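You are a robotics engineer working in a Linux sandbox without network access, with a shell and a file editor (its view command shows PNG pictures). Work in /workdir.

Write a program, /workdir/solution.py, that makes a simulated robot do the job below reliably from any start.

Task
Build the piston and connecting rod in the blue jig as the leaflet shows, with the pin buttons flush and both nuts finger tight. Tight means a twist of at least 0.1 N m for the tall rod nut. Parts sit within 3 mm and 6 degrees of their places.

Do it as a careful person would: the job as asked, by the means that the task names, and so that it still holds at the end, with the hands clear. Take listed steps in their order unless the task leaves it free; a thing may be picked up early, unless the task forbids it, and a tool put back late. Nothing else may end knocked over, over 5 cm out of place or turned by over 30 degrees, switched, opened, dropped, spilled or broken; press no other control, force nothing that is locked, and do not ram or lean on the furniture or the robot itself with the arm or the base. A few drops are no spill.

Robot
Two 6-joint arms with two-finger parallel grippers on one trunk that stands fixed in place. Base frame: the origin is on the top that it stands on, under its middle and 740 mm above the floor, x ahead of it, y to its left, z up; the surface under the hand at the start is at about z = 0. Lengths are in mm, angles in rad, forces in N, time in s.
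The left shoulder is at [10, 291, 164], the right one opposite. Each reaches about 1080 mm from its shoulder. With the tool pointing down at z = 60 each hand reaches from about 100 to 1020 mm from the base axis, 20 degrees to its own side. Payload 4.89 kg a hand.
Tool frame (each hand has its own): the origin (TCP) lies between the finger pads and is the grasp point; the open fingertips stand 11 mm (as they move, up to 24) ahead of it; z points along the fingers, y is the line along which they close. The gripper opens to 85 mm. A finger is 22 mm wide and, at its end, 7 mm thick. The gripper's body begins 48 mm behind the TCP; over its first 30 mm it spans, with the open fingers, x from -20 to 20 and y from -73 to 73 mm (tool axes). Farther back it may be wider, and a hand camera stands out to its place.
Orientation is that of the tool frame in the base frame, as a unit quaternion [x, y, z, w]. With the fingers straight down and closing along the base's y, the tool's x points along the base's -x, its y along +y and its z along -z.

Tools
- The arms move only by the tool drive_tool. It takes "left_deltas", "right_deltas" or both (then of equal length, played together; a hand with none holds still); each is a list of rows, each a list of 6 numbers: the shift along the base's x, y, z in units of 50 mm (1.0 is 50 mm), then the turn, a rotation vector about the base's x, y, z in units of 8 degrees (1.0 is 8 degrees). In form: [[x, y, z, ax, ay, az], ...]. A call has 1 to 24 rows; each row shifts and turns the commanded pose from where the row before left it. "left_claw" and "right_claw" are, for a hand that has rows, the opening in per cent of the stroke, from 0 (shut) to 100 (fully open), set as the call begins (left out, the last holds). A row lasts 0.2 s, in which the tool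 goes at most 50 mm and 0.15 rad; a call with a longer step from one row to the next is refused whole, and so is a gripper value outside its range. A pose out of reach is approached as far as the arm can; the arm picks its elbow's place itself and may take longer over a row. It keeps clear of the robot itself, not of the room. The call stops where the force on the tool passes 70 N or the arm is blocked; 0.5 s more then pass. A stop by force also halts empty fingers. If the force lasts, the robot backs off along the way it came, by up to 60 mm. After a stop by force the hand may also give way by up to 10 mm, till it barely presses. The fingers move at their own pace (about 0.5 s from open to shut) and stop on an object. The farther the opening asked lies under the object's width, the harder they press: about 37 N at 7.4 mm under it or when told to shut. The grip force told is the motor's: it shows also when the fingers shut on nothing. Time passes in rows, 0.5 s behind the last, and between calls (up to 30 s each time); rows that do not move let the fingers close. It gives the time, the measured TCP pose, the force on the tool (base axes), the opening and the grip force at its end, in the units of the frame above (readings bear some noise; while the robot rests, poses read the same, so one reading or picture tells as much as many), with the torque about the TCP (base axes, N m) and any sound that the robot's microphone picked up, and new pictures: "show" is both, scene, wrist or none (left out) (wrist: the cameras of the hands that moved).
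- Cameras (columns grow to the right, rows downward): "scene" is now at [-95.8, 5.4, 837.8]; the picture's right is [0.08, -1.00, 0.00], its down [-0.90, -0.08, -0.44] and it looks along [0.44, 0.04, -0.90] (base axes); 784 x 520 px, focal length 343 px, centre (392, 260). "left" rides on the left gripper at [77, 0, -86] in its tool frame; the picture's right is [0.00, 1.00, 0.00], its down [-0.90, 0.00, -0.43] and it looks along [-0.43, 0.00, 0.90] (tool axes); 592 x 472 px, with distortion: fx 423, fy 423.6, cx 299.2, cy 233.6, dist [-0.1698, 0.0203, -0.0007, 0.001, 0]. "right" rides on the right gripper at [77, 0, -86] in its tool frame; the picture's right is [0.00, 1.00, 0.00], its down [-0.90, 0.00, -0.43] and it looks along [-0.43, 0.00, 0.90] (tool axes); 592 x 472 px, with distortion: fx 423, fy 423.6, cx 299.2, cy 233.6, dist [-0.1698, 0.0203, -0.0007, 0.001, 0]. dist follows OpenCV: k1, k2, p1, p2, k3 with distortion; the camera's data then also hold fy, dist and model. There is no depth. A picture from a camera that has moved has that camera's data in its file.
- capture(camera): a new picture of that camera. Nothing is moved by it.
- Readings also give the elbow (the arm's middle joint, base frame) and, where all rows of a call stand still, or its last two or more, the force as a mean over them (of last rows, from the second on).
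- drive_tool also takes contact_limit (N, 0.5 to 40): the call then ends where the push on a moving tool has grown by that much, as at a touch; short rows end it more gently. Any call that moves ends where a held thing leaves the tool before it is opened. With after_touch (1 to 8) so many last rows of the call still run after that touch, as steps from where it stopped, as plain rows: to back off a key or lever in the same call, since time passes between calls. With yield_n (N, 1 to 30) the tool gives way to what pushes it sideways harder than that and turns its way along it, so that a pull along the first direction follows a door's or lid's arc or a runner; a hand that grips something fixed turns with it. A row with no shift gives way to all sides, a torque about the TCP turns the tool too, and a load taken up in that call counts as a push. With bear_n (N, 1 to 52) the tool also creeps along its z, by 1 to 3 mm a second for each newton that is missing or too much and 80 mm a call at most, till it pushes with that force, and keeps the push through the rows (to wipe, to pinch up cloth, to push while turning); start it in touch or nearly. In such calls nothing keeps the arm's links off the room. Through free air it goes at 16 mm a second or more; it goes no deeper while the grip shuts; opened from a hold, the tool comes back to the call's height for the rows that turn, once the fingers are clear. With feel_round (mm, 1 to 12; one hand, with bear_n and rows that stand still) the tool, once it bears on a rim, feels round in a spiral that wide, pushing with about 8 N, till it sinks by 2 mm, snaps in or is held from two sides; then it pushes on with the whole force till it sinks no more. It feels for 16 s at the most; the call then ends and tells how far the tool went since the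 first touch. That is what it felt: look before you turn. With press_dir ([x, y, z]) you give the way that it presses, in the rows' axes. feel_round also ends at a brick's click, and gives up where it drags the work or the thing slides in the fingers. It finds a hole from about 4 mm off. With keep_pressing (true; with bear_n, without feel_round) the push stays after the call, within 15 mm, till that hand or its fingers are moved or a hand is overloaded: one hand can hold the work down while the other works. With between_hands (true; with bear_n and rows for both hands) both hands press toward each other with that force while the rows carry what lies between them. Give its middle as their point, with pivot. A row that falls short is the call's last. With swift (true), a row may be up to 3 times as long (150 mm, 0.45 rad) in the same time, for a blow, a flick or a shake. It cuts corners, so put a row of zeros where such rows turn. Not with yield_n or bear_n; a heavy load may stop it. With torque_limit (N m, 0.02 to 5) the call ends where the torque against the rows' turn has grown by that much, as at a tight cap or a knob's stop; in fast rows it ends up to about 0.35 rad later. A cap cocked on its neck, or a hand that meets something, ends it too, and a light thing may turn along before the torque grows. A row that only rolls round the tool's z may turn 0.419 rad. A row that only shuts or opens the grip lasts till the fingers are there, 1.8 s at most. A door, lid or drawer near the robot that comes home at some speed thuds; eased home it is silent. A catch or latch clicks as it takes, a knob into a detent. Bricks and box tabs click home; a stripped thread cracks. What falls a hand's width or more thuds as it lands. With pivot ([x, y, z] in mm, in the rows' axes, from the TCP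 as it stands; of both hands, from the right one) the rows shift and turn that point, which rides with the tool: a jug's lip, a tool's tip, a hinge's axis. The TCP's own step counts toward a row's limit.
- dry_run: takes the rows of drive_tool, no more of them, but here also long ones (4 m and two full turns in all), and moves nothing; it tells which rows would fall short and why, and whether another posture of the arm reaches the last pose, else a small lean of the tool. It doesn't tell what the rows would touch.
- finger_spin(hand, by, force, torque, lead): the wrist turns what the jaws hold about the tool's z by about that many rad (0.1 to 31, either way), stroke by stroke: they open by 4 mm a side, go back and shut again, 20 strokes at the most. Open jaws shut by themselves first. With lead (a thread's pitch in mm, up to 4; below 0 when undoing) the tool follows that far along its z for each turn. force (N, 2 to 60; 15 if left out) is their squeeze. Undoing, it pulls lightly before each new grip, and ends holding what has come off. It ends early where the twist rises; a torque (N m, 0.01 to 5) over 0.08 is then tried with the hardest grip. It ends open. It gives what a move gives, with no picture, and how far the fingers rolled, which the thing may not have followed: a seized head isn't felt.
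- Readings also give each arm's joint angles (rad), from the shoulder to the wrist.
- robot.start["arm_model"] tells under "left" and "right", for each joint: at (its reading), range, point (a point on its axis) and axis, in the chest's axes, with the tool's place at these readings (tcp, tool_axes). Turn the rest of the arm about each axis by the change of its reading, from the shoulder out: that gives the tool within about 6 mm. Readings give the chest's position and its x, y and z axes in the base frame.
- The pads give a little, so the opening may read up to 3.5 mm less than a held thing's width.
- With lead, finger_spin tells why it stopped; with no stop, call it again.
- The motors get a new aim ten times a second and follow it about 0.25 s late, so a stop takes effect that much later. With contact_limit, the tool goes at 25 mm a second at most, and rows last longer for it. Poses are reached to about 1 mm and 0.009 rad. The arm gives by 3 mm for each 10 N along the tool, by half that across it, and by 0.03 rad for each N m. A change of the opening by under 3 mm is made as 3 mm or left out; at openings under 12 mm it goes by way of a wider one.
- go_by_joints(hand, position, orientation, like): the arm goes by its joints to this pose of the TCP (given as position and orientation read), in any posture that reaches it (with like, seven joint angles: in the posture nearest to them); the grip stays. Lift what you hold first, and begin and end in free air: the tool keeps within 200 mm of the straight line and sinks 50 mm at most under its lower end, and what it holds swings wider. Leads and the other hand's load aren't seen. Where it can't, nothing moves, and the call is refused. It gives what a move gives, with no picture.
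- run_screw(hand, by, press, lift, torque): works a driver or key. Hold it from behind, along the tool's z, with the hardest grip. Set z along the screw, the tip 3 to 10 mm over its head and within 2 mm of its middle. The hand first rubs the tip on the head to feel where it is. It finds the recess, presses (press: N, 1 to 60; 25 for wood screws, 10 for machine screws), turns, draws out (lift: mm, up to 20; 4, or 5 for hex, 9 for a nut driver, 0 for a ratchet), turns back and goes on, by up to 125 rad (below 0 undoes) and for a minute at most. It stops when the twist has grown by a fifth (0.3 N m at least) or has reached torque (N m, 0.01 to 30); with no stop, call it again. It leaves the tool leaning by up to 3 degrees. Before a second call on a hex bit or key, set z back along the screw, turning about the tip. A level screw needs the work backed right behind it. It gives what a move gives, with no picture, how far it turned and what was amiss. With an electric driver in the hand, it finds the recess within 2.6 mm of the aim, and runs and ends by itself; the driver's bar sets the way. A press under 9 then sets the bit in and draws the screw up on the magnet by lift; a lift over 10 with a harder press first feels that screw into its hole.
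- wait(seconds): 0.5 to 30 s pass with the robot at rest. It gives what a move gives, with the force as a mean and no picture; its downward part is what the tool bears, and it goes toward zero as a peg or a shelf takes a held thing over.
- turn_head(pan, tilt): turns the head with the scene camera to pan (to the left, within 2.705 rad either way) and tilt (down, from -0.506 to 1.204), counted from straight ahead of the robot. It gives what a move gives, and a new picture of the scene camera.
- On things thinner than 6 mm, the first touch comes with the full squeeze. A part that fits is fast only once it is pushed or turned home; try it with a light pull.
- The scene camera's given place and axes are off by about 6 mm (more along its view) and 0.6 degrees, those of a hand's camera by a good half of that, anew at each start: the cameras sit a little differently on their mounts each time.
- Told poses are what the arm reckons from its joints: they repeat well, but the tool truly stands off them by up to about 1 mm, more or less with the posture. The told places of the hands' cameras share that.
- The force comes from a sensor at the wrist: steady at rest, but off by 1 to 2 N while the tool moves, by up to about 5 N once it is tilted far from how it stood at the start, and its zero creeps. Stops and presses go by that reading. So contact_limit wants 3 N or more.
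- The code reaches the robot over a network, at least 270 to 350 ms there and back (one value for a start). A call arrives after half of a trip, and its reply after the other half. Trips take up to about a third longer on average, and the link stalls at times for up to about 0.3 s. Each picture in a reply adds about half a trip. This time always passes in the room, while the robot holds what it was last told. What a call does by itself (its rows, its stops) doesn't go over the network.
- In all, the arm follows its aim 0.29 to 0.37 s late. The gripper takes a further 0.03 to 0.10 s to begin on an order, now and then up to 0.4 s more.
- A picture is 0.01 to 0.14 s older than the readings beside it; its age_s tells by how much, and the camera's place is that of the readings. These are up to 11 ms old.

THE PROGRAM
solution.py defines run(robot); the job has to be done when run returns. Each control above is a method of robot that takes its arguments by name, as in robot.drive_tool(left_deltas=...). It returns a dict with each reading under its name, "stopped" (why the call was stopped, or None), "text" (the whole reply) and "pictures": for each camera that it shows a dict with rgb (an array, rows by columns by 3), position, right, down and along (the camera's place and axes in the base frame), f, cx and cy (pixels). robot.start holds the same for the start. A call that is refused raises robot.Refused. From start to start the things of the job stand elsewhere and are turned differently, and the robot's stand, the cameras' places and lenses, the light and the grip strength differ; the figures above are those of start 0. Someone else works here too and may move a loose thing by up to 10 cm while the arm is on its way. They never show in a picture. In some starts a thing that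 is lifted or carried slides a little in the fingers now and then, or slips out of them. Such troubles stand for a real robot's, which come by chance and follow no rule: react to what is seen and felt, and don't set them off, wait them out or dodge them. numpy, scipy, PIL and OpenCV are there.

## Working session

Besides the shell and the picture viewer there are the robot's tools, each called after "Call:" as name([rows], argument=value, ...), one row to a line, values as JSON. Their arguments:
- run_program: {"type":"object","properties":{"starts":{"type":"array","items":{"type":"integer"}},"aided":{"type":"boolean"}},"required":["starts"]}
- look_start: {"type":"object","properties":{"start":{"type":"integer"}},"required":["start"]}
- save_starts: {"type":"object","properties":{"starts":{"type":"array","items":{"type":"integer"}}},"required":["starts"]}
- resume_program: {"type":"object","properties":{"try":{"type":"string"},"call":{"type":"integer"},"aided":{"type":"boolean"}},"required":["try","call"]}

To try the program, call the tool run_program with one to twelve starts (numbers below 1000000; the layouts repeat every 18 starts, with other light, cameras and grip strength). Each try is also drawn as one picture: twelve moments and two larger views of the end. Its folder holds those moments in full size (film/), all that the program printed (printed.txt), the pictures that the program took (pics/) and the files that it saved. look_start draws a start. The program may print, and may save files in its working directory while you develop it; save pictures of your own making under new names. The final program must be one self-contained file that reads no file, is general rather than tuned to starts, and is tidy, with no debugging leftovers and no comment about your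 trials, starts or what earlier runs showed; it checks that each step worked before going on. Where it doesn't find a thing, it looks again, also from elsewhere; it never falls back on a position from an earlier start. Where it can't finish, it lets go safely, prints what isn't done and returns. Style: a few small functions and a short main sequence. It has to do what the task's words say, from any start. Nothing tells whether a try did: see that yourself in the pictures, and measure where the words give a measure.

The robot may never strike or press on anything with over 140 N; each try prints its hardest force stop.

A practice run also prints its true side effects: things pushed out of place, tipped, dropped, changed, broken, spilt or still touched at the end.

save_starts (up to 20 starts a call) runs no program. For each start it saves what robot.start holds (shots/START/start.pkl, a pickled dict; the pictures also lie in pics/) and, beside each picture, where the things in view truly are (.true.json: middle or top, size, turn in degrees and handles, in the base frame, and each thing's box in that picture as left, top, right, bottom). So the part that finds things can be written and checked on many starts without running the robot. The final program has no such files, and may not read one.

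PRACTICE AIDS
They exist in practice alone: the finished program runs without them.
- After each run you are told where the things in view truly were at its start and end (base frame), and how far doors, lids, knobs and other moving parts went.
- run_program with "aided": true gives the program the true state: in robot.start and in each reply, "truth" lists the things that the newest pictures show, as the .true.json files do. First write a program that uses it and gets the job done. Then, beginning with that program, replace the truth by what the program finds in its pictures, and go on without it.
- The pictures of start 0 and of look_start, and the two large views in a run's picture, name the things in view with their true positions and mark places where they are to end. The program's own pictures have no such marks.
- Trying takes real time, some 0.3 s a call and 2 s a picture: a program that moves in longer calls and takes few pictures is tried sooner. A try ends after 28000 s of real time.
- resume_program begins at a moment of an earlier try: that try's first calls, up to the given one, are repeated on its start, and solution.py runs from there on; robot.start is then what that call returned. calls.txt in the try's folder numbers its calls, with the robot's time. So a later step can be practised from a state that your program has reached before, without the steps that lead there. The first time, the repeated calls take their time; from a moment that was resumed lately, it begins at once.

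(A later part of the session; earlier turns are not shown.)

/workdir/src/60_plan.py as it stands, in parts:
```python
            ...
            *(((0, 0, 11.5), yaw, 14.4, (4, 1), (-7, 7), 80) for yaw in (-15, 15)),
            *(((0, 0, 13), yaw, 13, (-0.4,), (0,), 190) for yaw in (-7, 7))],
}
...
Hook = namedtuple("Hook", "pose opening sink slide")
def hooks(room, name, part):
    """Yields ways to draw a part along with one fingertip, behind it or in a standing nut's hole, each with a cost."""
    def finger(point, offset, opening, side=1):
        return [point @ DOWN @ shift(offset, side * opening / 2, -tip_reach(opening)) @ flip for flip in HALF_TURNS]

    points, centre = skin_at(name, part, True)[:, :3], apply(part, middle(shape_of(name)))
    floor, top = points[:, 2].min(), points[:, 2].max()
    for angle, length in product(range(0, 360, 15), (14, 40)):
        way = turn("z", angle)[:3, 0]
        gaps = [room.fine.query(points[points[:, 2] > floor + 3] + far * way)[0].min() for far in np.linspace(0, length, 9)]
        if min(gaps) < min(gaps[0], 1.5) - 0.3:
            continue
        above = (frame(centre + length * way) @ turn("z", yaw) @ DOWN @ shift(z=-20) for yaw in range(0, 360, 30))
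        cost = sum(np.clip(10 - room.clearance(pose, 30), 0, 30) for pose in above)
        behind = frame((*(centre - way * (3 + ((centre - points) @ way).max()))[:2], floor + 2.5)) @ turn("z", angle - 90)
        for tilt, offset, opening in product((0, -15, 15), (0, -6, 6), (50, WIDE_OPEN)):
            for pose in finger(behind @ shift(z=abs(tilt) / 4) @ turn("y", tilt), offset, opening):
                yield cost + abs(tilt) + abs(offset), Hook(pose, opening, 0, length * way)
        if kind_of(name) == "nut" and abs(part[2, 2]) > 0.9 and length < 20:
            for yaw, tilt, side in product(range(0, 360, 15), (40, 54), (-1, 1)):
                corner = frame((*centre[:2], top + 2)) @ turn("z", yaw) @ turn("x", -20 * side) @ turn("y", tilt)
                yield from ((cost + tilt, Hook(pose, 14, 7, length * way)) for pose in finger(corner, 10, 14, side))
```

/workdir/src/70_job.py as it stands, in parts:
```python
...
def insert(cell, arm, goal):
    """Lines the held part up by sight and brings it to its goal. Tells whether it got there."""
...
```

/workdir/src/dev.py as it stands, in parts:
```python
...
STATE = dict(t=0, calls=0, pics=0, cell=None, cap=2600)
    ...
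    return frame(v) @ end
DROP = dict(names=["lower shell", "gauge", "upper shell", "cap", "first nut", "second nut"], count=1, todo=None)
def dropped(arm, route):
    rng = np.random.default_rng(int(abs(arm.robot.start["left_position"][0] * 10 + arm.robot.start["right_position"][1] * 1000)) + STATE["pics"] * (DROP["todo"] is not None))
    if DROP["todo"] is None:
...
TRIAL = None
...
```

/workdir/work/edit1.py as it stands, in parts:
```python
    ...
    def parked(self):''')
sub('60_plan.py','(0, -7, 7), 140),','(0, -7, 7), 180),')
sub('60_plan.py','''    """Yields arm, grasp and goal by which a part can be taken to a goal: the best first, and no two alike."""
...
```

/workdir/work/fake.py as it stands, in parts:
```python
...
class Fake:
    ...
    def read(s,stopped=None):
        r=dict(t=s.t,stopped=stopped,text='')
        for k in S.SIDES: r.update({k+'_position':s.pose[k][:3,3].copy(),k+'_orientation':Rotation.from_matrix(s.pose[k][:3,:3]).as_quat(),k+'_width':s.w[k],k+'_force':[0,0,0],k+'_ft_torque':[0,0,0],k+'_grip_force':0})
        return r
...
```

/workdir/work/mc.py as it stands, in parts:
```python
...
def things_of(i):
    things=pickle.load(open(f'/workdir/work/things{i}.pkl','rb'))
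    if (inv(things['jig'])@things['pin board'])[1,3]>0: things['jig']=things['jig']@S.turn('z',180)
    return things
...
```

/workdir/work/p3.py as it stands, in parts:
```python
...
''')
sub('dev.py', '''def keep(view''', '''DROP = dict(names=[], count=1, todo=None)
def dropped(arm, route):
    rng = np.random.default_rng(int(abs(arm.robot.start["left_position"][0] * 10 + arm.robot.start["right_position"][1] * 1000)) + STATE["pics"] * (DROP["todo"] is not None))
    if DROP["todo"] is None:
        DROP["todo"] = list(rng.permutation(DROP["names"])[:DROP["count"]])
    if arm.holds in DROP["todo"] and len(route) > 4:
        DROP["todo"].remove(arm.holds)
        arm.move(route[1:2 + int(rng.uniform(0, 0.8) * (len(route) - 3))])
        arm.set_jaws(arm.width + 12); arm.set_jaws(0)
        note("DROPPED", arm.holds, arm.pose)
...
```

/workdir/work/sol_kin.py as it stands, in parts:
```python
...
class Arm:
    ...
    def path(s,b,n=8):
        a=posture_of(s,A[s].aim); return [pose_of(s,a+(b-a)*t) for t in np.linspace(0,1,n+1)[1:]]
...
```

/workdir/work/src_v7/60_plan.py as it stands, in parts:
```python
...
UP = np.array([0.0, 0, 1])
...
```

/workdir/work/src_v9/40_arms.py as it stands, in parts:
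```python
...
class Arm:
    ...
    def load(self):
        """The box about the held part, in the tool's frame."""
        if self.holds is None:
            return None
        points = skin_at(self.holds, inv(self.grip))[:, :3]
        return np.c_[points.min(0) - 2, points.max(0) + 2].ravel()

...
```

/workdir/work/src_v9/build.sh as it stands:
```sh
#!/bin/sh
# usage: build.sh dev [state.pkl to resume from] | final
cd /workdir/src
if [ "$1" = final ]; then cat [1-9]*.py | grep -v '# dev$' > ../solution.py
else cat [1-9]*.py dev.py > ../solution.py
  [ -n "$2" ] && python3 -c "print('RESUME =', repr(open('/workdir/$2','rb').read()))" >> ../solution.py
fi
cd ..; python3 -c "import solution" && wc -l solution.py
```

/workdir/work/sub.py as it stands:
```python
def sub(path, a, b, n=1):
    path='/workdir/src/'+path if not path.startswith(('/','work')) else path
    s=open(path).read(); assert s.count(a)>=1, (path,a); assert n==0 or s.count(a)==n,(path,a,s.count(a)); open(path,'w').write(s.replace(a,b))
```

```bash
cd /workdir; cat work/a.txt; for r in 91 109 97 115; do echo "== $r"; sed -n '/===== trial/,$p' runs/034_start$r/log.txt | grep -a -v " pic \|evidence" | cut -c1-170; done
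```

```text
1 cpu 123 1nut:l c17 t0/0 2nut:r c200 t24/24 2nut:r c57 t7/7 2nut:r c54 t38/38 2nut:r c17 t0/0 SQ:r [176.0 -29.0 155.0 | -0.0 -180.0 -0.0]
== 91
 116.0 ===== trial cpu 54.56 MB 95 287 06:40
 169.1 take second nut right [-9.4 22.1 6.6 | 43.5 65.8 -56.7] 20 200.00 (23.6 23.6)
 169.1 confirm second nut [0.7 0.0 0.1 | -0.0 0.2 -0.0] 0.63
 183.6 in hand second nut (0.06 0.01 -0.01 -0.06 -1.3 0.55) -> (0.01 -0.03 -0.12) 0.53
 200.4 locate second nut [398.8 -28.5 8.6 | 75.0 -75.3 -65.5] 0.54
 217.0 closely second nut [399.1 -28.6 9.6 | 75.5 -74.5 -64.8] 0.81
== 109
 160.7 ===== trial cpu 63.75 MB 102 280 06:41
 160.7 SETBACK the second nut cannot be taken
 211.1 locate second nut [101.2 -10.7 7.9 | 73.2 -66.3 -66.3] 0.52
 225.8 closely second nut [102.2 -11.1 9.3 | 74.3 -76.6 -68.7] 0.55
 277.4 take second nut left [-9.4 22.1 6.6 | 43.5 65.8 -56.7] 20 200.00 (22.4 23.6)
 277.4 confirm second nut [0.2 0.0 0.1 | -0.0 1.1 -0.1] 0.59
 292.2 in hand second nut (0.64 -0.21 -0.37 -0.10 -0.68 0.22) -> (0.18 -0.42 -0.90) 0.40
 306.6 locate second nut [419.1 50.0 8.6 | 75.5 -74.5 -64.8] 0.45
 319.3 closely second nut [419.0 49.8 9.5 | 75.1 -75.2 -65.4] 0.75
== 97
  98.8 ===== trial cpu 54.20 MB 95 284 06:39
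  98.8 fault left left hand would fall short: row 6, 7, 8 (row 6: the arm would meet the other arm; short by 17.0 mm and 0.0 rad; no clear posture reaches the last pose
 165.3 slide out second nut left [318.3 -65.2 48.7 | -27.9 139.5 37.5] 14 7 (-0.00 -14.0 0.00) 404.19
 165.3 confirm second nut [3.7 0.3 -0.0 | -0.0 -0.0 3.4] 0.75
 184.2 locate second nut [317.2 -51.9 10.0 | 0.0 0.0 -166.2] 0.68
 198.9 closely second nut [317.4 -50.7 10.0 | 0.0 0.0 53.5] 0.74
 256.8 slide out second nut left [313.6 -67.5 48.7 | -9.4 139.8 31.1] 14 7 (-3.6 -13.5 0.00) 389.99
 256.8 confirm second nut [3.0 -1.2 0.0 | -0.0 0.0 -0.3] 0.75
 276.4 locate second nut [315.5 -60.4 10.0 | -0.0 -0.0 3.5] 0.66
 291.6 closely second nut [315.3 -59.0 11.2 | -0.0 0.0 57.1] 0.79
 335.8 take second nut left [-0.0 -10.7 28.6 | -110.4 110.4 29.6] 22 60 (30.0 8.0)
 335.8 confirm second nut [0.0 -0.0 -0.0 | 0.0 -0.0 1.3] 0.74
 348.9 in hand second nut (0.05 -0.03 -0.19 -0.47 -0.81 -0.01) -> (-0.00 -0.01 -0.34) 0.41
 376.1 locate second nut [190.2 -171.2 0.0 | 0.0 0.0 26.2] 0.62
 387.2 closely second nut [190.7 -170.6 0.0 | 0.0 0.0 -150.1] 0.89
== 115
  97.3 ===== trial cpu 55.89 MB 95 286 06:40
  97.3 fault left left hand would fall short: row 6, 7, 8 (row 6: the arm would meet the other arm; short by 14.0 mm and 0.0 rad; no clear posture reaches the last pose
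 163.9 slide out second nut left [318.1 -64.7 48.7 | -27.9 139.5 37.5] 14 7 (-0.00 -14.0 0.00) 403.98
 163.9 confirm second nut [-2.2 1.1 0.0 | 0.0 0.0 -0.0] 0.77
 182.6 locate second nut [316.0 -57.1 10.0 | -0.0 -0.0 -76.7] 0.67
 197.3 closely second nut [316.9 -57.1 11.4 | -0.0 -0.0 54.2] 0.78
 236.4 take second nut left [-4.6 -17.2 28.3 | -125.6 -96.4 -33.7] 28.40 96 (30.0 10.3)
 236.4 confirm second nut [0.3 0.0 0.0 | 0.0 0.0 0.4] 0.70
 252.8 in hand second nut (-0.13 0.17 -0.12 0.55 0.48 0.07) -> (0.03 0.08 -0.68) 0.42
 268.9 locate second nut [210.4 170.7 0.0 | 0.0 0.0 -76.7] 0.67
 278.6 closely second nut [211.3 170.2 0.0 | -0.0 0.0 -165.9] 0.85
```

```bash
cd /workdir && grep -a "second nut" runs/034_start109/log.txt | head -8 | cut -c1-150; grep -a "second nut" runs/034_start91/log.txt | head -4 | cut -c1-150; awk '$1>=165 && $1<=178' runs/034_start97/moves.txt | cut -c1-200;  awk '$1>=169 && $1<=176' runs/034_start91/moves.txt | cut -c1-200; ls runs/034_start97/views | wc -l; grep -a " pic " runs/034_start97/log.txt | awk '$1>160' | head -3
```

```text
 116.3 locate second nut [84.3 -10.6 8.4 | 74.0 72.4 65.6] 0.52
 160.7 closely second nut [101.5 -10.9 8.4 | 72.2 -72.1 -68.3] 0.47
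 160.7 SETBACK the second nut cannot be taken
 211.1 locate second nut [101.2 -10.7 7.9 | 73.2 -66.3 -66.3] 0.52
 225.8 closely second nut [102.2 -11.1 9.3 | 74.3 -76.6 -68.7] 0.55
 277.4 take second nut left [-9.4 22.1 6.6 | 43.5 65.8 -56.7] 20 200.00 (22.4 23.6)
 277.4 confirm second nut [0.2 0.0 0.1 | -0.0 1.1 -0.1] 0.59
 292.2 in hand second nut (0.64 -0.21 -0.37 -0.10 -0.68 0.22) -> (0.18 -0.42 -0.90) 0.40
 116.0 locate second nut [101.7 -11.8 8.6 | 74.1 -76.7 -66.7] 0.58
 169.1 take second nut right [-9.4 22.1 6.6 | 43.5 65.8 -56.7] 20 200.00 (23.6 23.6)
 169.1 confirm second nut [0.7 0.0 0.1 | -0.0 0.2 -0.0] 0.63
 183.6 in hand second nut (0.06 0.01 -0.01 -0.06 -1.3 0.55) -> (0.01 -0.03 -0.12) 0.53
 165.3 left n17 [301.6 -87.2 77.6 | -28.2 139.2 37.9] miss (0.33 -0.10 0.15 0.22 -0.14 0.27) F (-0.20 -0.30 1.3) w 14.1   
 167.0 left n1 [303.3 -84.4 77.3 | -28.1 139.4 37.7] miss (-0.24 -0.27 -0.15 0.10 0.00 0.14) F (-0.50 -0.70 1.4) w 14.1   
 169.7 left n9 [320.1 -62.3 48.7 | -28.1 139.4 37.7] miss (-0.46 -0.10 0.05 0.10 0.00 0.14) F (-0.50 -1.7 2.2) w 13.7 {'contact_limit': 7}  
 171.5 left n7 [320.1 -62.1 46.8 | -28.1 139.4 37.7] miss (-0.46 0.10 5.1 0.10 0.00 0.14) F (-0.10 -0.80 2.2) w 14.1 {'contact_limit': 4} stopped in row 5 (left hand): the force on the tool changed  
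 173.4 left n5 [320.4 -75.4 46.5 | -28.1 139.4 37.7] miss (0.30 0.70 -0.30 0.00 0.00 0.00) F (-0.40 0.20 0.90) w 14.1 {'contact_limit': 12}  
 174.6 left n1 [320.7 -73.4 50.8 | -28.1 139.4 37.7] miss (0.60 0.70 0.00 0.00 0.00 0.00) F (-0.40 -0.30 1.1) w 14.1   
 177.1 left n8 [303.8 -95.9 79.6 | -28.1 139.4 37.6] miss (0.37 -0.13 0.04 -0.10 -0.02 -0.03) F (0.10 -0.40 1.0) w 14.1 {'contact_limit': 25}  
 169.1 right n2 [98.3 12.9 66.5 | 157.1 -9.0 -10.3] miss (0.03 0.11 0.25 0.15 0.10 0.01) F (0.40 1.4 0.00) w 20.4   
 171.1 right n1 [98.2 12.6 66.5 | 157.3 -9.2 -10.3] miss (0.09 0.50 0.24 0.28 0.06 -0.25) F (0.10 1.5 0.00) w 20.4   
 173.8 right n9 [92.6 -2.9 29.2 | 157.2 -9.2 -10.3] miss (0.26 -0.08 -0.40 0.16 0.07 -0.25) F (0.90 1.9 0.40) w 20.4 {'contact_limit': 9}  
 175.2 right n1 [92.8 -2.9 29.1 | 156.8 -9.0 -10.4] miss (0.46 -0.08 -0.50 -0.18 0.23 -0.14) F (0.70 1.7 0.30) w 12.7   
29
 165.3 pic 17 left
 184.2 pic 18 left snut(318 -51 18 t0)
 191.1 pic 19 left snut(318 -51 18 t0)
```

```bash
cd /workdir && python3 - <<'E'
import sys,pickle; sys.path.insert(0,'work')
from sub import sub
sub('60_plan.py','''(0,), 190) for yaw in (-7, 7))],''','''(0,), 190) for yaw in (-10, -6, 6, 10))],''')
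sub('60_plan.py','''Hook(pose, 14, 7, length * way))''','''Hook(pose, 14, 7, length * way - UP))''')
tab=[tuple(pickle.load(open(f'work/things{i}.pkl','rb'))['pin board'][:2,3].round().tolist()) for i in range(18)]
print(tab)
s=open('src/dev.py').read()
s=s.replace('''DROP = dict(names=["lower shell", "gauge", "upper shell", "cap", "first nut", "second nut"], count=1, todo=None)
def dropped(arm, route):
''','''DROP = dict(names=[], count=1, todo=None)
BY_LAYOUT = {17: ["rod"], 5: ["piston"], 12: ["pin"], 0: ["rod"], 9: ["piston"], 10: ["rod"]}
BOARDS = %r
def dropped(arm, route):
    if STATE["cell"] is None or "pin board" not in STATE["cell"].last_seen:
        return
    if DROP["todo"] is None and BY_LAYOUT:
        DROP["names"] = BY_LAYOUT.get(int(norm(np.array(BOARDS) - STATE["cell"].last_seen["pin board"][:2, 3], axis=1).argmin()), [])
''' % (tab,))
open('src/dev.py','w').write(s)
import numpy as np
from scipy.spatial.distance import pdist
print(np.sort(pdist(tab))[:4])
E
src/build.sh dev
export OMP_NUM_THREADS=1; timeout 200 python3 work/mc.py whole 0 | cut -c1-300
```

```text
[(287.0, 321.0), (176.0, -331.0), (263.0, -246.0), (194.0, 257.0), (280.0, 275.0), (217.0, 325.0), (173.0, 263.0), (222.0, 326.0), (380.0, 252.0), (294.0, 309.0), (234.0, 252.0), (198.0, 262.0), (213.0, 250.0), (304.0, 387.0), (235.0, 203.0), (283.0, 305.0), (285.0, 327.0), (207.0, 296.0)]
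[ 5.09901951  6.32455532  6.40312424 11.70469991]
2292 solution.py
0 cpu 36 sim 537 rod:l c0 t0/0 1but:l c8 t29/15 2but:r c8 t19/15 cap:r c25 t15/15 1nut:r c17 t15/15 2nut:r c17 t0/0 SQ:r [271.8 -20.7 155.0 | 180.0 -0.2 -0.0]
```

Call:
run_program(starts=[127,133,105,93,98,92,107,95,102,90,99,100], aided=true)

```text
start 127: the program ran to its end; ended at 2442 s after 1273 calls; force stops 0; side effects: none; picture: runs/035_start127/film.png
truly, at the start (base frame, mm): new piston middle [286.0, -147.0, 24.0], turned 133.0 degrees; connecting rod middle [21.0, -158.0, 80.0], turned 87.0 degrees; gudgeon pin middle [205.0, -339.0, 38.0], turned 75.0 degrees; bearing shell middle [197.0, 229.0, 32.0], turned 61.0 degrees; crankpin gauge middle [168.0, 176.0, 44.0], turned 61.0 degrees; bearing shell middle [223.0, 277.0, 24.0], turned 61.0 degrees; rod cap middle [312.0, 190.0, 30.0], turned 161.0 degrees; tall rod nut middle [300.0, 3.0, 8.0], turned -30.0 degrees
truly, at the end (base frame, mm): new piston middle [178.0, -30.0, 60.0], turned 90.0 degrees; connecting rod middle [178.0, -30.0, 117.0], turned 90.0 degrees; pin button middle [178.0, -11.0, 63.0], turned 179.0 degrees; bearing shell middle [179.0, -30.0, 162.0], turned 89.0 degrees; rod cap middle [178.0, -30.0, 169.0], turned 89.0 degrees; tall rod nut middle [150.0, -30.0, 178.0], turned 109.0 degrees; tall rod nut middle [207.0, -30.0, 178.0], turned -69.0 degrees

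start 133: the program ran to its end; ended at 2143 s after 932 calls; force stops 0; side effects: none; picture: runs/035_start133/film.png
truly, at the start (base frame, mm): new piston middle [406.0, -26.0, 24.0], turned -57.0 degrees; connecting rod middle [360.0, 136.0, 80.0], turned -69.0 degrees; gudgeon pin middle [197.0, 313.0, 38.0], turned -64.0 degrees; bearing shell middle [416.0, -270.0, 32.0], turned -93.0 degrees; crankpin gauge middle [420.0, -210.0, 44.0], turned -93.0 degrees; bearing shell middle [413.0, -324.0, 24.0], turned -93.0 degrees; rod cap middle [334.0, -132.0, 24.0], turned -153.0 degrees; tall rod nut middle [318.0, -48.0, 18.0], turned -35.0 degrees; leaflet middle [623.0, 23.0, 133.0], turned -97.0 degrees; rod rack middle [360.0, 136.0, 51.0], turned -69.0 degrees; bearing board middle [371.0, -262.0, 24.0], turned -93.0 degrees
truly, at the end (base frame, mm): new piston middle [272.0, -20.0, 60.0], turned -91.0 degrees; connecting rod middle [272.0, -20.0, 117.0], turned -91.0 degrees; pin button middle [272.0, -1.0, 63.0], turned 179.0 degrees; bearing shell middle [270.0, -20.0, 162.0], turned -91.0 degrees; rod cap middle [272.0, -20.0, 169.0], turned -90.0 degrees; tall rod nut middle [243.0, -20.0, 178.0], turned -150.0 degrees; tall rod nut middle [300.0, -20.0, 178.0], turned 103.0 degrees

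start 105: the program ran to its end; ended at 1942 s after 917 calls; force stops 0; side effects: none; picture: runs/035_start105/film.png
truly, at the start (base frame, mm): new piston middle [397.0, 239.0, 24.0], turned -176.0 degrees; connecting rod middle [307.0, 136.0, 80.0], turned -104.0 degrees; gudgeon pin middle [255.0, 293.0, 38.0], turned -64.0 degrees; pin button middle [310.0, 311.0, 38.0], turned 116.0 degrees; bearing shell middle [315.0, -261.0, 32.0], turned -76.0 degrees; crankpin gauge middle [300.0, -203.0, 44.0], turned -76.0 degrees; bearing shell middle [329.0, -314.0, 24.0], turned -76.0 degrees; rod cap middle [453.0, -276.0, 18.0], turned 152.0 degrees; tall rod nut middle [295.0, 24.0, 18.0], turned -170.0 degrees; tall rod nut middle [185.0, 21.0, 7.0], turned -85.0 degrees; leaflet middle [586.0, 50.0, 133.0], turned -87.0 degrees; rod rack middle [307.0, 136.0, 51.0], turned -104.0 degrees
truly, at the end (base frame, mm): new piston middle [272.0, -20.0, 60.0], turned -91.0 degrees; connecting rod middle [272.0, -20.0, 117.0], turned -91.0 degrees; pin button middle [272.0, 0.0, 63.0], turned 179.0 degrees; bearing shell middle [270.0, -20.0, 162.0], turned -91.0 degrees; rod cap middle [271.0, -20.0, 169.0], turned 90.0 degrees; tall rod nut middle [243.0, -20.0, 178.0], turned -122.0 degrees; tall rod nut middle [300.0, -20.0, 178.0], turned 168.0 degrees

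start 93: the program ran to its end; ended at 1388 s after 660 calls; force stops 0; side effects: none; picture: runs/035_start93/film.png
truly, at the start (base frame, mm): new piston middle [142.0, -119.0, 24.0], turned 124.0 degrees; connecting rod middle [263.0, 80.0, 80.0], turned -61.0 degrees; gudgeon pin middle [167.0, 249.0, 38.0], turned -72.0 degrees; bearing shell middle [347.0, -320.0, 32.0], turned -94.0 degrees; crankpin gauge middle [351.0, -260.0, 44.0], turned -94.0 degrees; bearing shell middle [344.0, -375.0, 24.0], turned -94.0 degrees; rod cap middle [418.0, -158.0, 18.0], turned 48.0 degrees; tall rod nut middle [417.0, -410.0, 8.0], turned -5.0 degrees; leaflet middle [648.0, -185.0, 133.0], turned -85.0 degrees; rod rack middle [263.0, 80.0, 51.0], turned -61.0 degrees
truly, at the end (base frame, mm): new piston middle [272.0, -70.0, 60.0], turned 90.0 degrees; connecting rod middle [272.0, -70.0, 117.0], turned -90.0 degrees; pin button middle [272.0, -51.0, 63.0], turned 0.0 degrees; rod cap middle [272.0, -69.0, 169.0], turned 90.0 degrees; tall rod nut middle [243.0, -70.0, 178.0], turned -13.0 degrees; tall rod nut middle [300.0, -70.0, 178.0], turned 33.0 degrees

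start 98: the program ran to its end; ended at 1712 s after 885 calls; force stops 0; side effects: none; picture: runs/035_start98/film.png
truly, at the start (base frame, mm): new piston middle [408.0, 103.0, 24.0], turned 49.0 degrees; connecting rod middle [176.0, 213.0, 80.0], turned -112.0 degrees; gudgeon pin middle [354.0, 254.0, 38.0], turned -96.0 degrees; bearing shell middle [212.0, -197.0, 32.0], turned -81.0 degrees; crankpin gauge middle [203.0, -137.0, 44.0], turned -81.0 degrees; bearing shell middle [221.0, -251.0, 24.0], turned -81.0 degrees; rod cap middle [144.0, -53.0, 18.0], turned 73.0 degrees; tall rod nut middle [146.0, -139.0, 20.0], turned -32.0 degrees; leaflet middle [589.0, 89.0, 133.0], turned -93.0 degrees; pin board middle [382.0, 252.0, 24.0], turned -96.0 degrees
truly, at the end (base frame, mm): new piston middle [222.0, 29.0, 60.0], turned 89.0 degrees; connecting rod middle [222.0, 30.0, 117.0], turned -90.0 degrees; pin button middle [222.0, 48.0, 63.0], turned -1.0 degrees; bearing shell middle [221.0, 30.0, 162.0], turned -90.0 degrees; rod cap middle [222.0, 30.0, 169.0], turned 90.0 degrees; tall rod nut middle [193.0, 30.0, 178.0], turned -13.0 degrees; tall rod nut middle [250.0, 30.0, 178.0], turned 41.0 degrees

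start 92: the program ran to its end; ended at 1570 s after 703 calls; force stops 0; side effects: none; picture: runs/035_start92/film.png
truly, at the start (base frame, mm): new piston middle [304.0, -27.0, 24.0], turned -26.0 degrees; connecting rod middle [163.0, -109.0, 80.0], turned 79.0 degrees; gudgeon pin middle [290.0, -243.0, 38.0], turned 95.0 degrees; pin button middle [288.0, 232.0, 38.0], turned -103.0 degrees; bearing shell middle [207.0, 325.0, 32.0], turned 77.0 degrees; crankpin gauge middle [194.0, 266.0, 44.0], turned 77.0 degrees; bearing shell middle [219.0, 378.0, 24.0], turned 77.0 degrees; rod cap middle [180.0, 187.0, 18.0], turned 173.0 degrees; tall rod nut middle [46.0, 80.0, 8.0], turned 29.0 degrees; tall rod nut middle [260.0, 266.0, 20.0], turned 40.0 degrees; rod rack middle [163.0, -109.0, 51.0], turned 79.0 degrees; blue tappet holder middle [225.0, 832.0, 8.0], turned 90.0 degrees
truly, at the end (base frame, mm): new piston middle [178.0, 71.0, 60.0], turned -91.0 degrees; connecting rod middle [178.0, 70.0, 117.0], turned 89.0 degrees; pin button middle [178.0, 88.0, 63.0], turned 176.0 degrees; bearing shell middle [180.0, 70.0, 162.0], turned 89.0 degrees; rod cap middle [179.0, 70.0, 169.0], turned 89.0 degrees; tall rod nut middle [207.0, 70.0, 178.0], turned -24.0 degrees; tall rod nut middle [150.0, 70.0, 178.0], turned 46.0 degrees

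start 107: the program ran to its end; ended at 1637 s after 806 calls; force stops 0; side effects: none; picture: runs/035_start107/film.png
truly, at the start (base frame, mm): new piston middle [435.0, -16.0, 24.0], turned -131.0 degrees; connecting rod middle [359.0, 140.0, 80.0], turned -97.0 degrees; gudgeon pin middle [179.0, 306.0, 38.0], turned -110.0 degrees; bearing shell middle [381.0, -241.0, 32.0], turned -80.0 degrees; crankpin gauge middle [370.0, -182.0, 44.0], turned -80.0 degrees; bearing shell middle [391.0, -295.0, 24.0], turned -80.0 degrees; rod cap middle [474.0, -318.0, 18.0], turned 62.0 degrees; tall rod nut middle [312.0, -168.0, 20.0], turned 70.0 degrees; tall rod nut middle [280.0, -362.0, 8.0], turned -82.0 degrees; leaflet middle [640.0, 12.0, 133.0], turned -98.0 degrees; rod rack middle [359.0, 140.0, 51.0], turned -97.0 degrees; bearing board middle [336.0, -244.0, 24.0], turned -80.0 degrees
truly, at the end (base frame, mm): new piston middle [272.0, -20.0, 60.0], turned -90.0 degrees; connecting rod middle [272.0, -20.0, 117.0], turned 90.0 degrees; pin button middle [272.0, -1.0, 63.0], turned 180.0 degrees; bearing shell middle [271.0, -21.0, 162.0], turned -90.0 degrees; rod cap middle [272.0, -21.0, 169.0], turned 90.0 degrees; tall rod nut middle [243.0, -20.0, 178.0], turned 48.0 degrees; tall rod nut middle [300.0, -20.0, 178.0], turned -11.0 degrees

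start 95: the program ran to its end; ended at 2145 s after 1012 calls; force stops 0; side effects: none; picture: runs/035_start95/film.png
truly, at the start (base frame, mm): new piston middle [54.0, 191.0, 24.0], turned -127.0 degrees; connecting rod middle [165.0, 136.0, 80.0], turned -84.0 degrees; gudgeon pin middle [191.0, 311.0, 38.0], turned -63.0 degrees; bearing shell middle [283.0, -280.0, 32.0], turned -85.0 degrees; crankpin gauge middle [277.0, -220.0, 44.0], turned -85.0 degrees; bearing shell middle [288.0, -335.0, 24.0], turned -85.0 degrees; rod cap middle [369.0, -367.0, 10.0], turned 58.0 degrees; tall rod nut middle [114.0, -99.0, 8.0], turned -126.0 degrees; tall rod nut middle [63.0, -286.0, 8.0], turned 90.0 degrees; leaflet middle [498.0, -55.0, 133.0], turned -105.0 degrees
truly, at the end (base frame, mm): new piston middle [172.0, -20.0, 60.0], turned -89.0 degrees; connecting rod middle [172.0, -20.0, 117.0], turned -90.0 degrees; pin button middle [172.0, -2.0, 63.0], turned 0.0 degrees; bearing shell middle [171.0, -20.0, 162.0], turned -90.0 degrees; rod cap middle [172.0, -19.0, 169.0], turned 89.0 degrees; tall rod nut middle [144.0, -20.0, 178.0], turned 166.0 degrees; tall rod nut middle [201.0, -20.0, 178.0], turned 22.0 degrees

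start 102: the program ran to its end; ended at 1238 s after 575 calls; force stops 0; side effects: none; picture: runs/035_start102/film.png
truly, at the start (base frame, mm): new piston middle [458.0, 214.0, 24.0], turned 92.0 degrees; connecting rod middle [294.0, 87.0, 80.0], turned -101.0 degrees; gudgeon pin middle [184.0, 248.0, 38.0], turned -90.0 degrees; bearing shell middle [286.0, -311.0, 32.0], turned -91.0 degrees; crankpin gauge middle [287.0, -251.0, 44.0], turned -91.0 degrees; bearing shell middle [285.0, -366.0, 24.0], turned -91.0 degrees; rod cap middle [312.0, -456.0, 18.0], turned -32.0 degrees; tall rod nut middle [139.0, -64.0, 7.0], turned 92.0 degrees; tall rod nut middle [327.0, -46.0, 8.0], turned -133.0 degrees; leaflet middle [550.0, -61.0, 133.0], turned -94.0 degrees; rod rack middle [294.0, 87.0, 51.0], turned -101.0 degrees
truly, at the end (base frame, mm): new piston middle [222.0, -70.0, 60.0], turned 89.0 degrees; connecting rod middle [222.0, -70.0, 117.0], turned -90.0 degrees; gudgeon pin middle [222.0, -77.0, 63.0], turned 89.0 degrees; pin button middle [192.0, -116.0, 16.0], turned 43.0 degrees; bearing shell middle [286.0, -311.0, 32.0], turned -91.0 degrees; crankpin gauge middle [287.0, -251.0, 44.0], turned -91.0 degrees; bearing shell middle [285.0, -366.0, 24.0], turned -91.0 degrees; rod cap middle [312.0, -456.0, 18.0], turned -32.0 degrees; tall rod nut middle [139.0, -64.0, 7.0], turned 92.0 degrees; tall rod nut middle [327.0, -46.0, 8.0], turned -133.0 degrees
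Stopped, as the second button was not found. Not done: pin buttons, lower shell, gauge, upper shell, cap, first nut, pressing the shaken buttons back, second nut, centring the gauge, pressing the buttons flush.

start 90: the program ran to its end; ended at 511 s after 191 calls; force stops 0; side effects: none; picture: runs/035_start90/film.png
truly, at the start (base frame, mm): new piston middle [457.0, 57.0, 24.0], turned 179.0 degrees; connecting rod middle [302.0, 165.0, 80.0], turned -77.0 degrees; gudgeon pin middle [264.0, 305.0, 38.0], turned -56.0 degrees; bearing shell middle [368.0, -220.0, 32.0], turned -89.0 degrees; crankpin gauge middle [367.0, -160.0, 44.0], turned -89.0 degrees; bearing shell middle [368.0, -275.0, 24.0], turned -89.0 degrees; rod cap middle [179.0, -273.0, 18.0], turned -70.0 degrees; tall rod nut middle [254.0, -370.0, 8.0], turned 149.0 degrees; tall rod nut middle [442.0, -282.0, 8.0], turned 23.0 degrees; leaflet middle [642.0, 20.0, 133.0], turned -90.0 degrees; rod rack middle [302.0, 165.0, 51.0], turned -77.0 degrees; bearing board middle [323.0, -216.0, 24.0], turned -89.0 degrees
truly, at the end (base frame, mm): new piston middle [271.0, -19.0, 60.0], turned 90.0 degrees; connecting rod middle [373.0, 99.0, 30.0], turned -80.0 degrees; gudgeon pin middle [264.0, 305.0, 38.0], turned -56.0 degrees; pin button middle [316.0, 332.0, 38.0], turned 124.0 degrees; pin button middle [267.0, -148.0, 38.0], turned 90.0 degrees; bearing shell middle [368.0, -220.0, 32.0], turned -89.0 degrees; crankpin gauge middle [367.0, -160.0, 44.0], turned -89.0 degrees; bearing shell middle [368.0, -275.0, 24.0], turned -89.0 degrees; rod cap middle [179.0, -273.0, 18.0], turned -70.0 degrees; tall rod nut middle [442.0, -282.0, 8.0], turned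 23.0 degrees
Stopped, as the rod was not found. Not done: rod, pin, pin buttons, lower shell, gauge, upper shell, cap, first nut, pressing the shaken buttons back, second nut, centring the gauge, pressing the buttons flush.

start 99: the program ran to its end; ended at 2163 s after 997 calls; force stops 0; side effects: none; picture: runs/035_start99/film.png
truly, at the start (base frame, mm): new piston middle [353.0, -77.0, 24.0], turned 132.0 degrees; connecting rod middle [381.0, 88.0, 80.0], turned -125.0 degrees; gudgeon pin middle [268.0, 299.0, 38.0], turned -67.0 degrees; pin button middle [253.0, -219.0, 38.0], turned 87.0 degrees; bearing shell middle [349.0, -297.0, 32.0], turned -93.0 degrees; crankpin gauge middle [352.0, -237.0, 44.0], turned -93.0 degrees; bearing shell middle [346.0, -352.0, 24.0], turned -93.0 degrees; rod cap middle [402.0, -415.0, 18.0], turned -55.0 degrees; tall rod nut middle [198.0, -128.0, 8.0], turned 94.0 degrees; rod rack middle [381.0, 88.0, 51.0], turned -125.0 degrees; leaflet middle [615.0, 71.0, 133.0], turned -90.0 degrees; bearing board middle [304.0, -290.0, 24.0], turned -93.0 degrees
truly, at the end (base frame, mm): new piston middle [222.0, -20.0, 60.0], turned 89.0 degrees; connecting rod middle [222.0, -20.0, 117.0], turned -91.0 degrees; pin button middle [222.0, -1.0, 63.0], turned 179.0 degrees; bearing shell middle [221.0, -20.0, 162.0], turned -90.0 degrees; rod cap middle [222.0, -20.0, 169.0], turned -90.0 degrees; tall rod nut middle [193.0, -20.0, 178.0], turned 105.0 degrees; tall rod nut middle [250.0, -20.0, 178.0], turned 67.0 degrees

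start 100: the program ran to its end; ended at 411 s after 179 calls; force stops 0; side effects: none; picture: runs/035_start100/film.png
truly, at the start (base frame, mm): new piston middle [127.0, 129.0, 24.0], turned 13.0 degrees; connecting rod middle [305.0, 126.0, 80.0], turned -106.0 degrees; gudgeon pin middle [206.0, 251.0, 38.0], turned -93.0 degrees; bearing shell middle [373.0, -257.0, 32.0], turned -91.0 degrees; crankpin gauge middle [374.0, -197.0, 44.0], turned -91.0 degrees; bearing shell middle [372.0, -312.0, 24.0], turned -91.0 degrees; rod cap middle [289.0, -111.0, 18.0], turned 57.0 degrees; tall rod nut middle [198.0, -208.0, 8.0], turned -109.0 degrees; tall rod nut middle [281.0, -393.0, 8.0], turned -171.0 degrees; leaflet middle [575.0, 96.0, 133.0], turned -103.0 degrees; bearing board middle [328.0, -252.0, 24.0], turned -91.0 degrees; rod rack middle [305.0, 126.0, 51.0], turned -106.0 degrees
truly, at the end (base frame, mm): new piston middle [272.0, -19.0, 60.0], turned 90.0 degrees; connecting rod middle [353.0, 48.0, 30.0], turned -98.0 degrees; gudgeon pin middle [206.0, 251.0, 38.0], turned -93.0 degrees; pin button middle [264.0, 241.0, 38.0], turned 87.0 degrees; bearing shell middle [373.0, -257.0, 32.0], turned -91.0 degrees; crankpin gauge middle [374.0, -197.0, 44.0], turned -91.0 degrees; bearing shell middle [372.0, -312.0, 24.0], turned -91.0 degrees; rod cap middle [289.0, -111.0, 18.0], turned 57.0 degrees; tall rod nut middle [198.0, -208.0, 8.0], turned -109.0 degrees; tall rod nut middle [281.0, -393.0, 8.0], turned -171.0 degrees
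Stopped, as the rod was not found. Not done: rod, pin, pin buttons, lower shell, gauge, upper shell, cap, first nut, pressing the shaken buttons back, second nut, centring the gauge, pressing the buttons flush.
```

```bash
cd /workdir; for r in 127 133 105 93 98 92 107 95 99; do echo "== $r: $(grep -a '=====' runs/035_start$r/log.txt | awk '{printf "%d ", $1}') | LOST $(grep -a -c 'BUTTON LOST' runs/035_start$r/log.txt) strokes $(grep -a -c ' stroke ' runs/035_start$r/log.txt) cpu $(grep -a '=====' runs/035_start$r/log.txt | tail -1 | sed 's/.*cpu//')"; grep -a -E "SETBACK|DROPPED|UNFIN|slide out|BUTTON LOST" runs/035_start$r/log.txt | grep -v "brought" | cut -c1-120 | head -12; done
```

```text
== 127: 0 154 199 243 321 818 864 901 941 979 1653 1687 2367 2391  | LOST 1 strokes 24 cpu  524.78 MB 121 834 08:13
 366.2 SETBACK the first button cannot be taken
 606.7 SETBACK there is nowhere to put the first button
1135.1 BUTTON LOST -1
== 133: 0 99 165 211 268 562 603 641 679 718 1549 1588 2059 2086  | LOST 0 strokes 22 cpu  549.23 MB 120 798 08:05
 782.8 slide out first nut left [329.2 -65.0 46.1 | -5.2 -126.2 -30.4] 14 7 (-0.00 -14.0 -1.0) 399.08
 878.4 slide out first nut left [324.2 -68.1 46.1 | -134.4 23.4 60.6] 14 7 (-3.6 -13.5 -1.0) 405.56
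 968.1 slide out first nut left [324.5 -65.1 48.7 | -46.7 137.0 43.7] 14 7 (-3.6 -13.5 -1.0) 399.46
1066.8 slide out first nut left [323.4 -66.1 48.7 | -134.9 -46.0 -38.2] 14 7 (12.1 -7.0 -1.0) 397.57
1163.5 slide out first nut left [323.6 -66.3 48.7 | -134.9 -46.0 -38.2] 14 7 (-3.6 -13.5 -1.0) 388.28
== 105: 0 104 174 232 522 681 724 758 824 903 1198 1238 1861 1884  | LOST 0 strokes 21 cpu  287.87 MB 120 285 07:58
 768.8 SETBACK the upper shell is not where it was
 846.8 SETBACK the right arm did not get there (stopped in row 5 (right hand): the held thing left the tool; the command
== 93: 0 101 183 223 290 504 547 583 633 677 953 993 1303 1329  | LOST 0 strokes 19 cpu  157.20 MB 118 788 07:35
1014.5 SETBACK the second nut lies too tightly for this grasp
== 98: 0 96 172 222 272 484 529 560 599 639 1072 1107 1636 1665  | LOST 0 strokes 27 cpu  161.58 MB 118 798 08:00
== 92: 0 119 193 241 303 447 513 555 605 648 1027 1067 1496 1514  | LOST 0 strokes 25 cpu  151.58 MB 118 284 07:42
1090.2 SETBACK the second nut is not where it was
== 107: 0 99 198 341 416 562 606 639 676 715 1249 1287 1555 1577  | LOST 0 strokes 23 cpu  159.17 MB 118 283 07:48
 135.3 SETBACK the piston is not where it was
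 219.4 SETBACK the left arm did not get there (stopped in row 4 (left hand): the held thing left the tool; the commanded
 263.4 DROPPED rod [315.9 43.4 303.7 | -123.7 129.4 -3.6]
 263.4 SETBACK dropped on purpose
== 95: 0 104 561 598 656 958 1007 1043 1086 1260 1547 1587 2067 2088  | LOST 0 strokes 24 cpu  319.76 MB 119 800 08:08
 167.7 DROPPED piston [153.8 41.8 230.0 | -16.4 -179.1 0.4]
 167.7 SETBACK dropped on purpose
 212.9 SETBACK the piston is not where it was
 259.3 SETBACK the piston is not where it was
 303.0 SETBACK the piston is not where it was
== 99: 0 101 335 379 439 805 850 888 927 966 1642 1682 2086 2105  | LOST 2 strokes 23 cpu  267.41 MB 118 631 08:03
 154.0 DROPPED piston [286.5 -52.6 229.6 | -31.8 177.0 0.0]
 154.0 SETBACK dropped on purpose
 558.9 BUTTON LOST 1
 613.4 slide out second button right [189.6 -71.2 25.3 | -119.3 119.3 15.7] 85 0 (-14.0 0.00 0.00) 358.94
1220.7 BUTTON LOST 1
```

```bash
cd /workdir && sed -n '/===== first nut/,$p' runs/035_start93/log.txt | grep -a -E "=====|stroke|twists|nut height|square|centred" | cut -c1-170
```

```text
 677.4 ===== first nut cpu 131.52 MB 115 788 07:17
 721.3 nut height [0.2 0.3 7.9 | -0.0 0.0 28.8] 0.81
 731.4 stroke 7.87 0.00 12.70  BORE pis -0.7 pin -0.7 but -19.7
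 739.6 stroke 7.04 -0.01 12.70  BORE pis -0.7 pin -0.7 but -19.7
 748.0 stroke 6.20 0.01 12.70  BORE pis -0.7 pin -0.7 but -19.7
 756.2 stroke 5.37 0.01 12.70  BORE pis -0.7 pin -0.7 but -19.7
 798.8 centred BORE pis -0.7 pin 0.3 but -18.7
 818.3 nut height [0.1 0.1 5.0 | -0.0 0.0 29.1] 0.77
 829.8 stroke 5.01 0.02 12.70  BORE pis -0.7 pin -0.7 but -18.7
 837.7 stroke 4.18 0.08 12.70 stopped in row 15 (right hand): the torque grew by BORE pis -0.7 pin -0.7 but -18.7
 856.1 twists (0.08 0.04 0.02 0.02 0.04 0.03 0.02 0.03 0.04 0.04 0.05 0.04 0.03 0.01 0.03 0.02) 12.70 35.70
 896.1 centred BORE pis -0.7 pin -0.7 but -18.7
 915.7 nut height [0.3 0.2 3.3 | -0.0 0.1 2.0] 0.84
 926.8 stroke 3.30 0.01 14.80  BORE pis -0.7 pin 0.3 but -19.7
 935.3 stroke 2.47 0.03 14.80  BORE pis -0.7 pin 0.3 but -19.7
 943.9 stroke 1.64 -0.05 13.30 stopped in row 15 (right hand): the torque grew by BORE pis -0.7 pin -0.7 but -19.7
 948.8 twists (-0.05 0.12 0.11 0.14 0.19) 13.30 35.80
 953.0 nut height [-0.1 0.0 -0.1 | -0.0 -0.0 19.0] 0.64
 953.0 ===== pressing the shaken buttons back cpu 142.27 MB 118 788 07:25
 987.2 centred BORE pis -0.7 pin 0.3 but -18.7
 993.0 ===== second nut cpu 142.84 MB 118 788 07:26
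1070.2 nut height [0.0 0.1 8.2 | -0.0 0.0 31.9] 0.81
1080.0 stroke 8.17 0.00 12.70  BORE pis -0.7 pin -0.7 but -19.7
1085.8 stroke 7.34 0.00 12.70 stopped in row 4 (right hand): the torque grew by  BORE pis -0.7 pin -0.7 but -19.7
1104.1 twists (0.00 0.03 0.02 0.01 0.00 0.01 0.02 0.01 0.03 0.00 0.02 0.00 0.01 0.02 0.00 0.01) 12.70 36.00
1139.9 centred BORE pis -0.7 pin 0.3 but -18.7
1159.4 nut height [0.0 0.1 6.6 | -0.0 0.0 30.1] 0.86
1170.4 stroke 6.60 0.02 12.70  BORE pis -0.7 pin 0.3 but -18.7
1178.5 stroke 5.77 0.01 12.70  BORE pis -0.7 pin -0.7 but -18.7
1186.5 stroke 4.93 0.03 12.70  BORE pis -0.7 pin 0.3 but -19.7
1194.7 stroke 4.10 0.03 12.70  BORE pis -0.7 pin -1.7 but -19.7
1235.3 centred BORE pis -0.7 pin -0.7 but -18.7
1254.8 nut height [0.1 0.1 4.3 | -0.0 0.0 29.0] 0.82
1264.6 stroke 4.31 0.01 12.70  BORE pis -0.7 pin 0.3 but -18.7
1273.0 stroke 3.48 0.02 12.70  BORE pis -0.7 pin 0.3 but -18.7
1282.0 stroke 2.64 0.00 12.70  BORE pis -0.7 pin 0.3 but -18.7
1290.5 stroke 1.81 0.11 14.80  BORE pis -0.7 pin -0.7 but -19.7
1299.0 twists (0.11 0.09 0.04 0.01 -0.04 -0.07 -0.08 0.20) 12.70 35.00
1303.2 nut height [-0.3 0.2 0.4 | -0.0 -0.1 1.1] 0.57
1303.2 ===== centring the gauge cpu 156.37 MB 118 788 07:35
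1325.1 square up right [272.4 -70.6 155.1 | 180.0 -0.4 0.0] 26.00 (0.90 -1.0 0.50)
1329.9 ===== pressing the buttons flush cpu 157.20 MB 118 788 07:35
1368.8 centred BORE pis -0.7 pin -0.7 but -19.7
```

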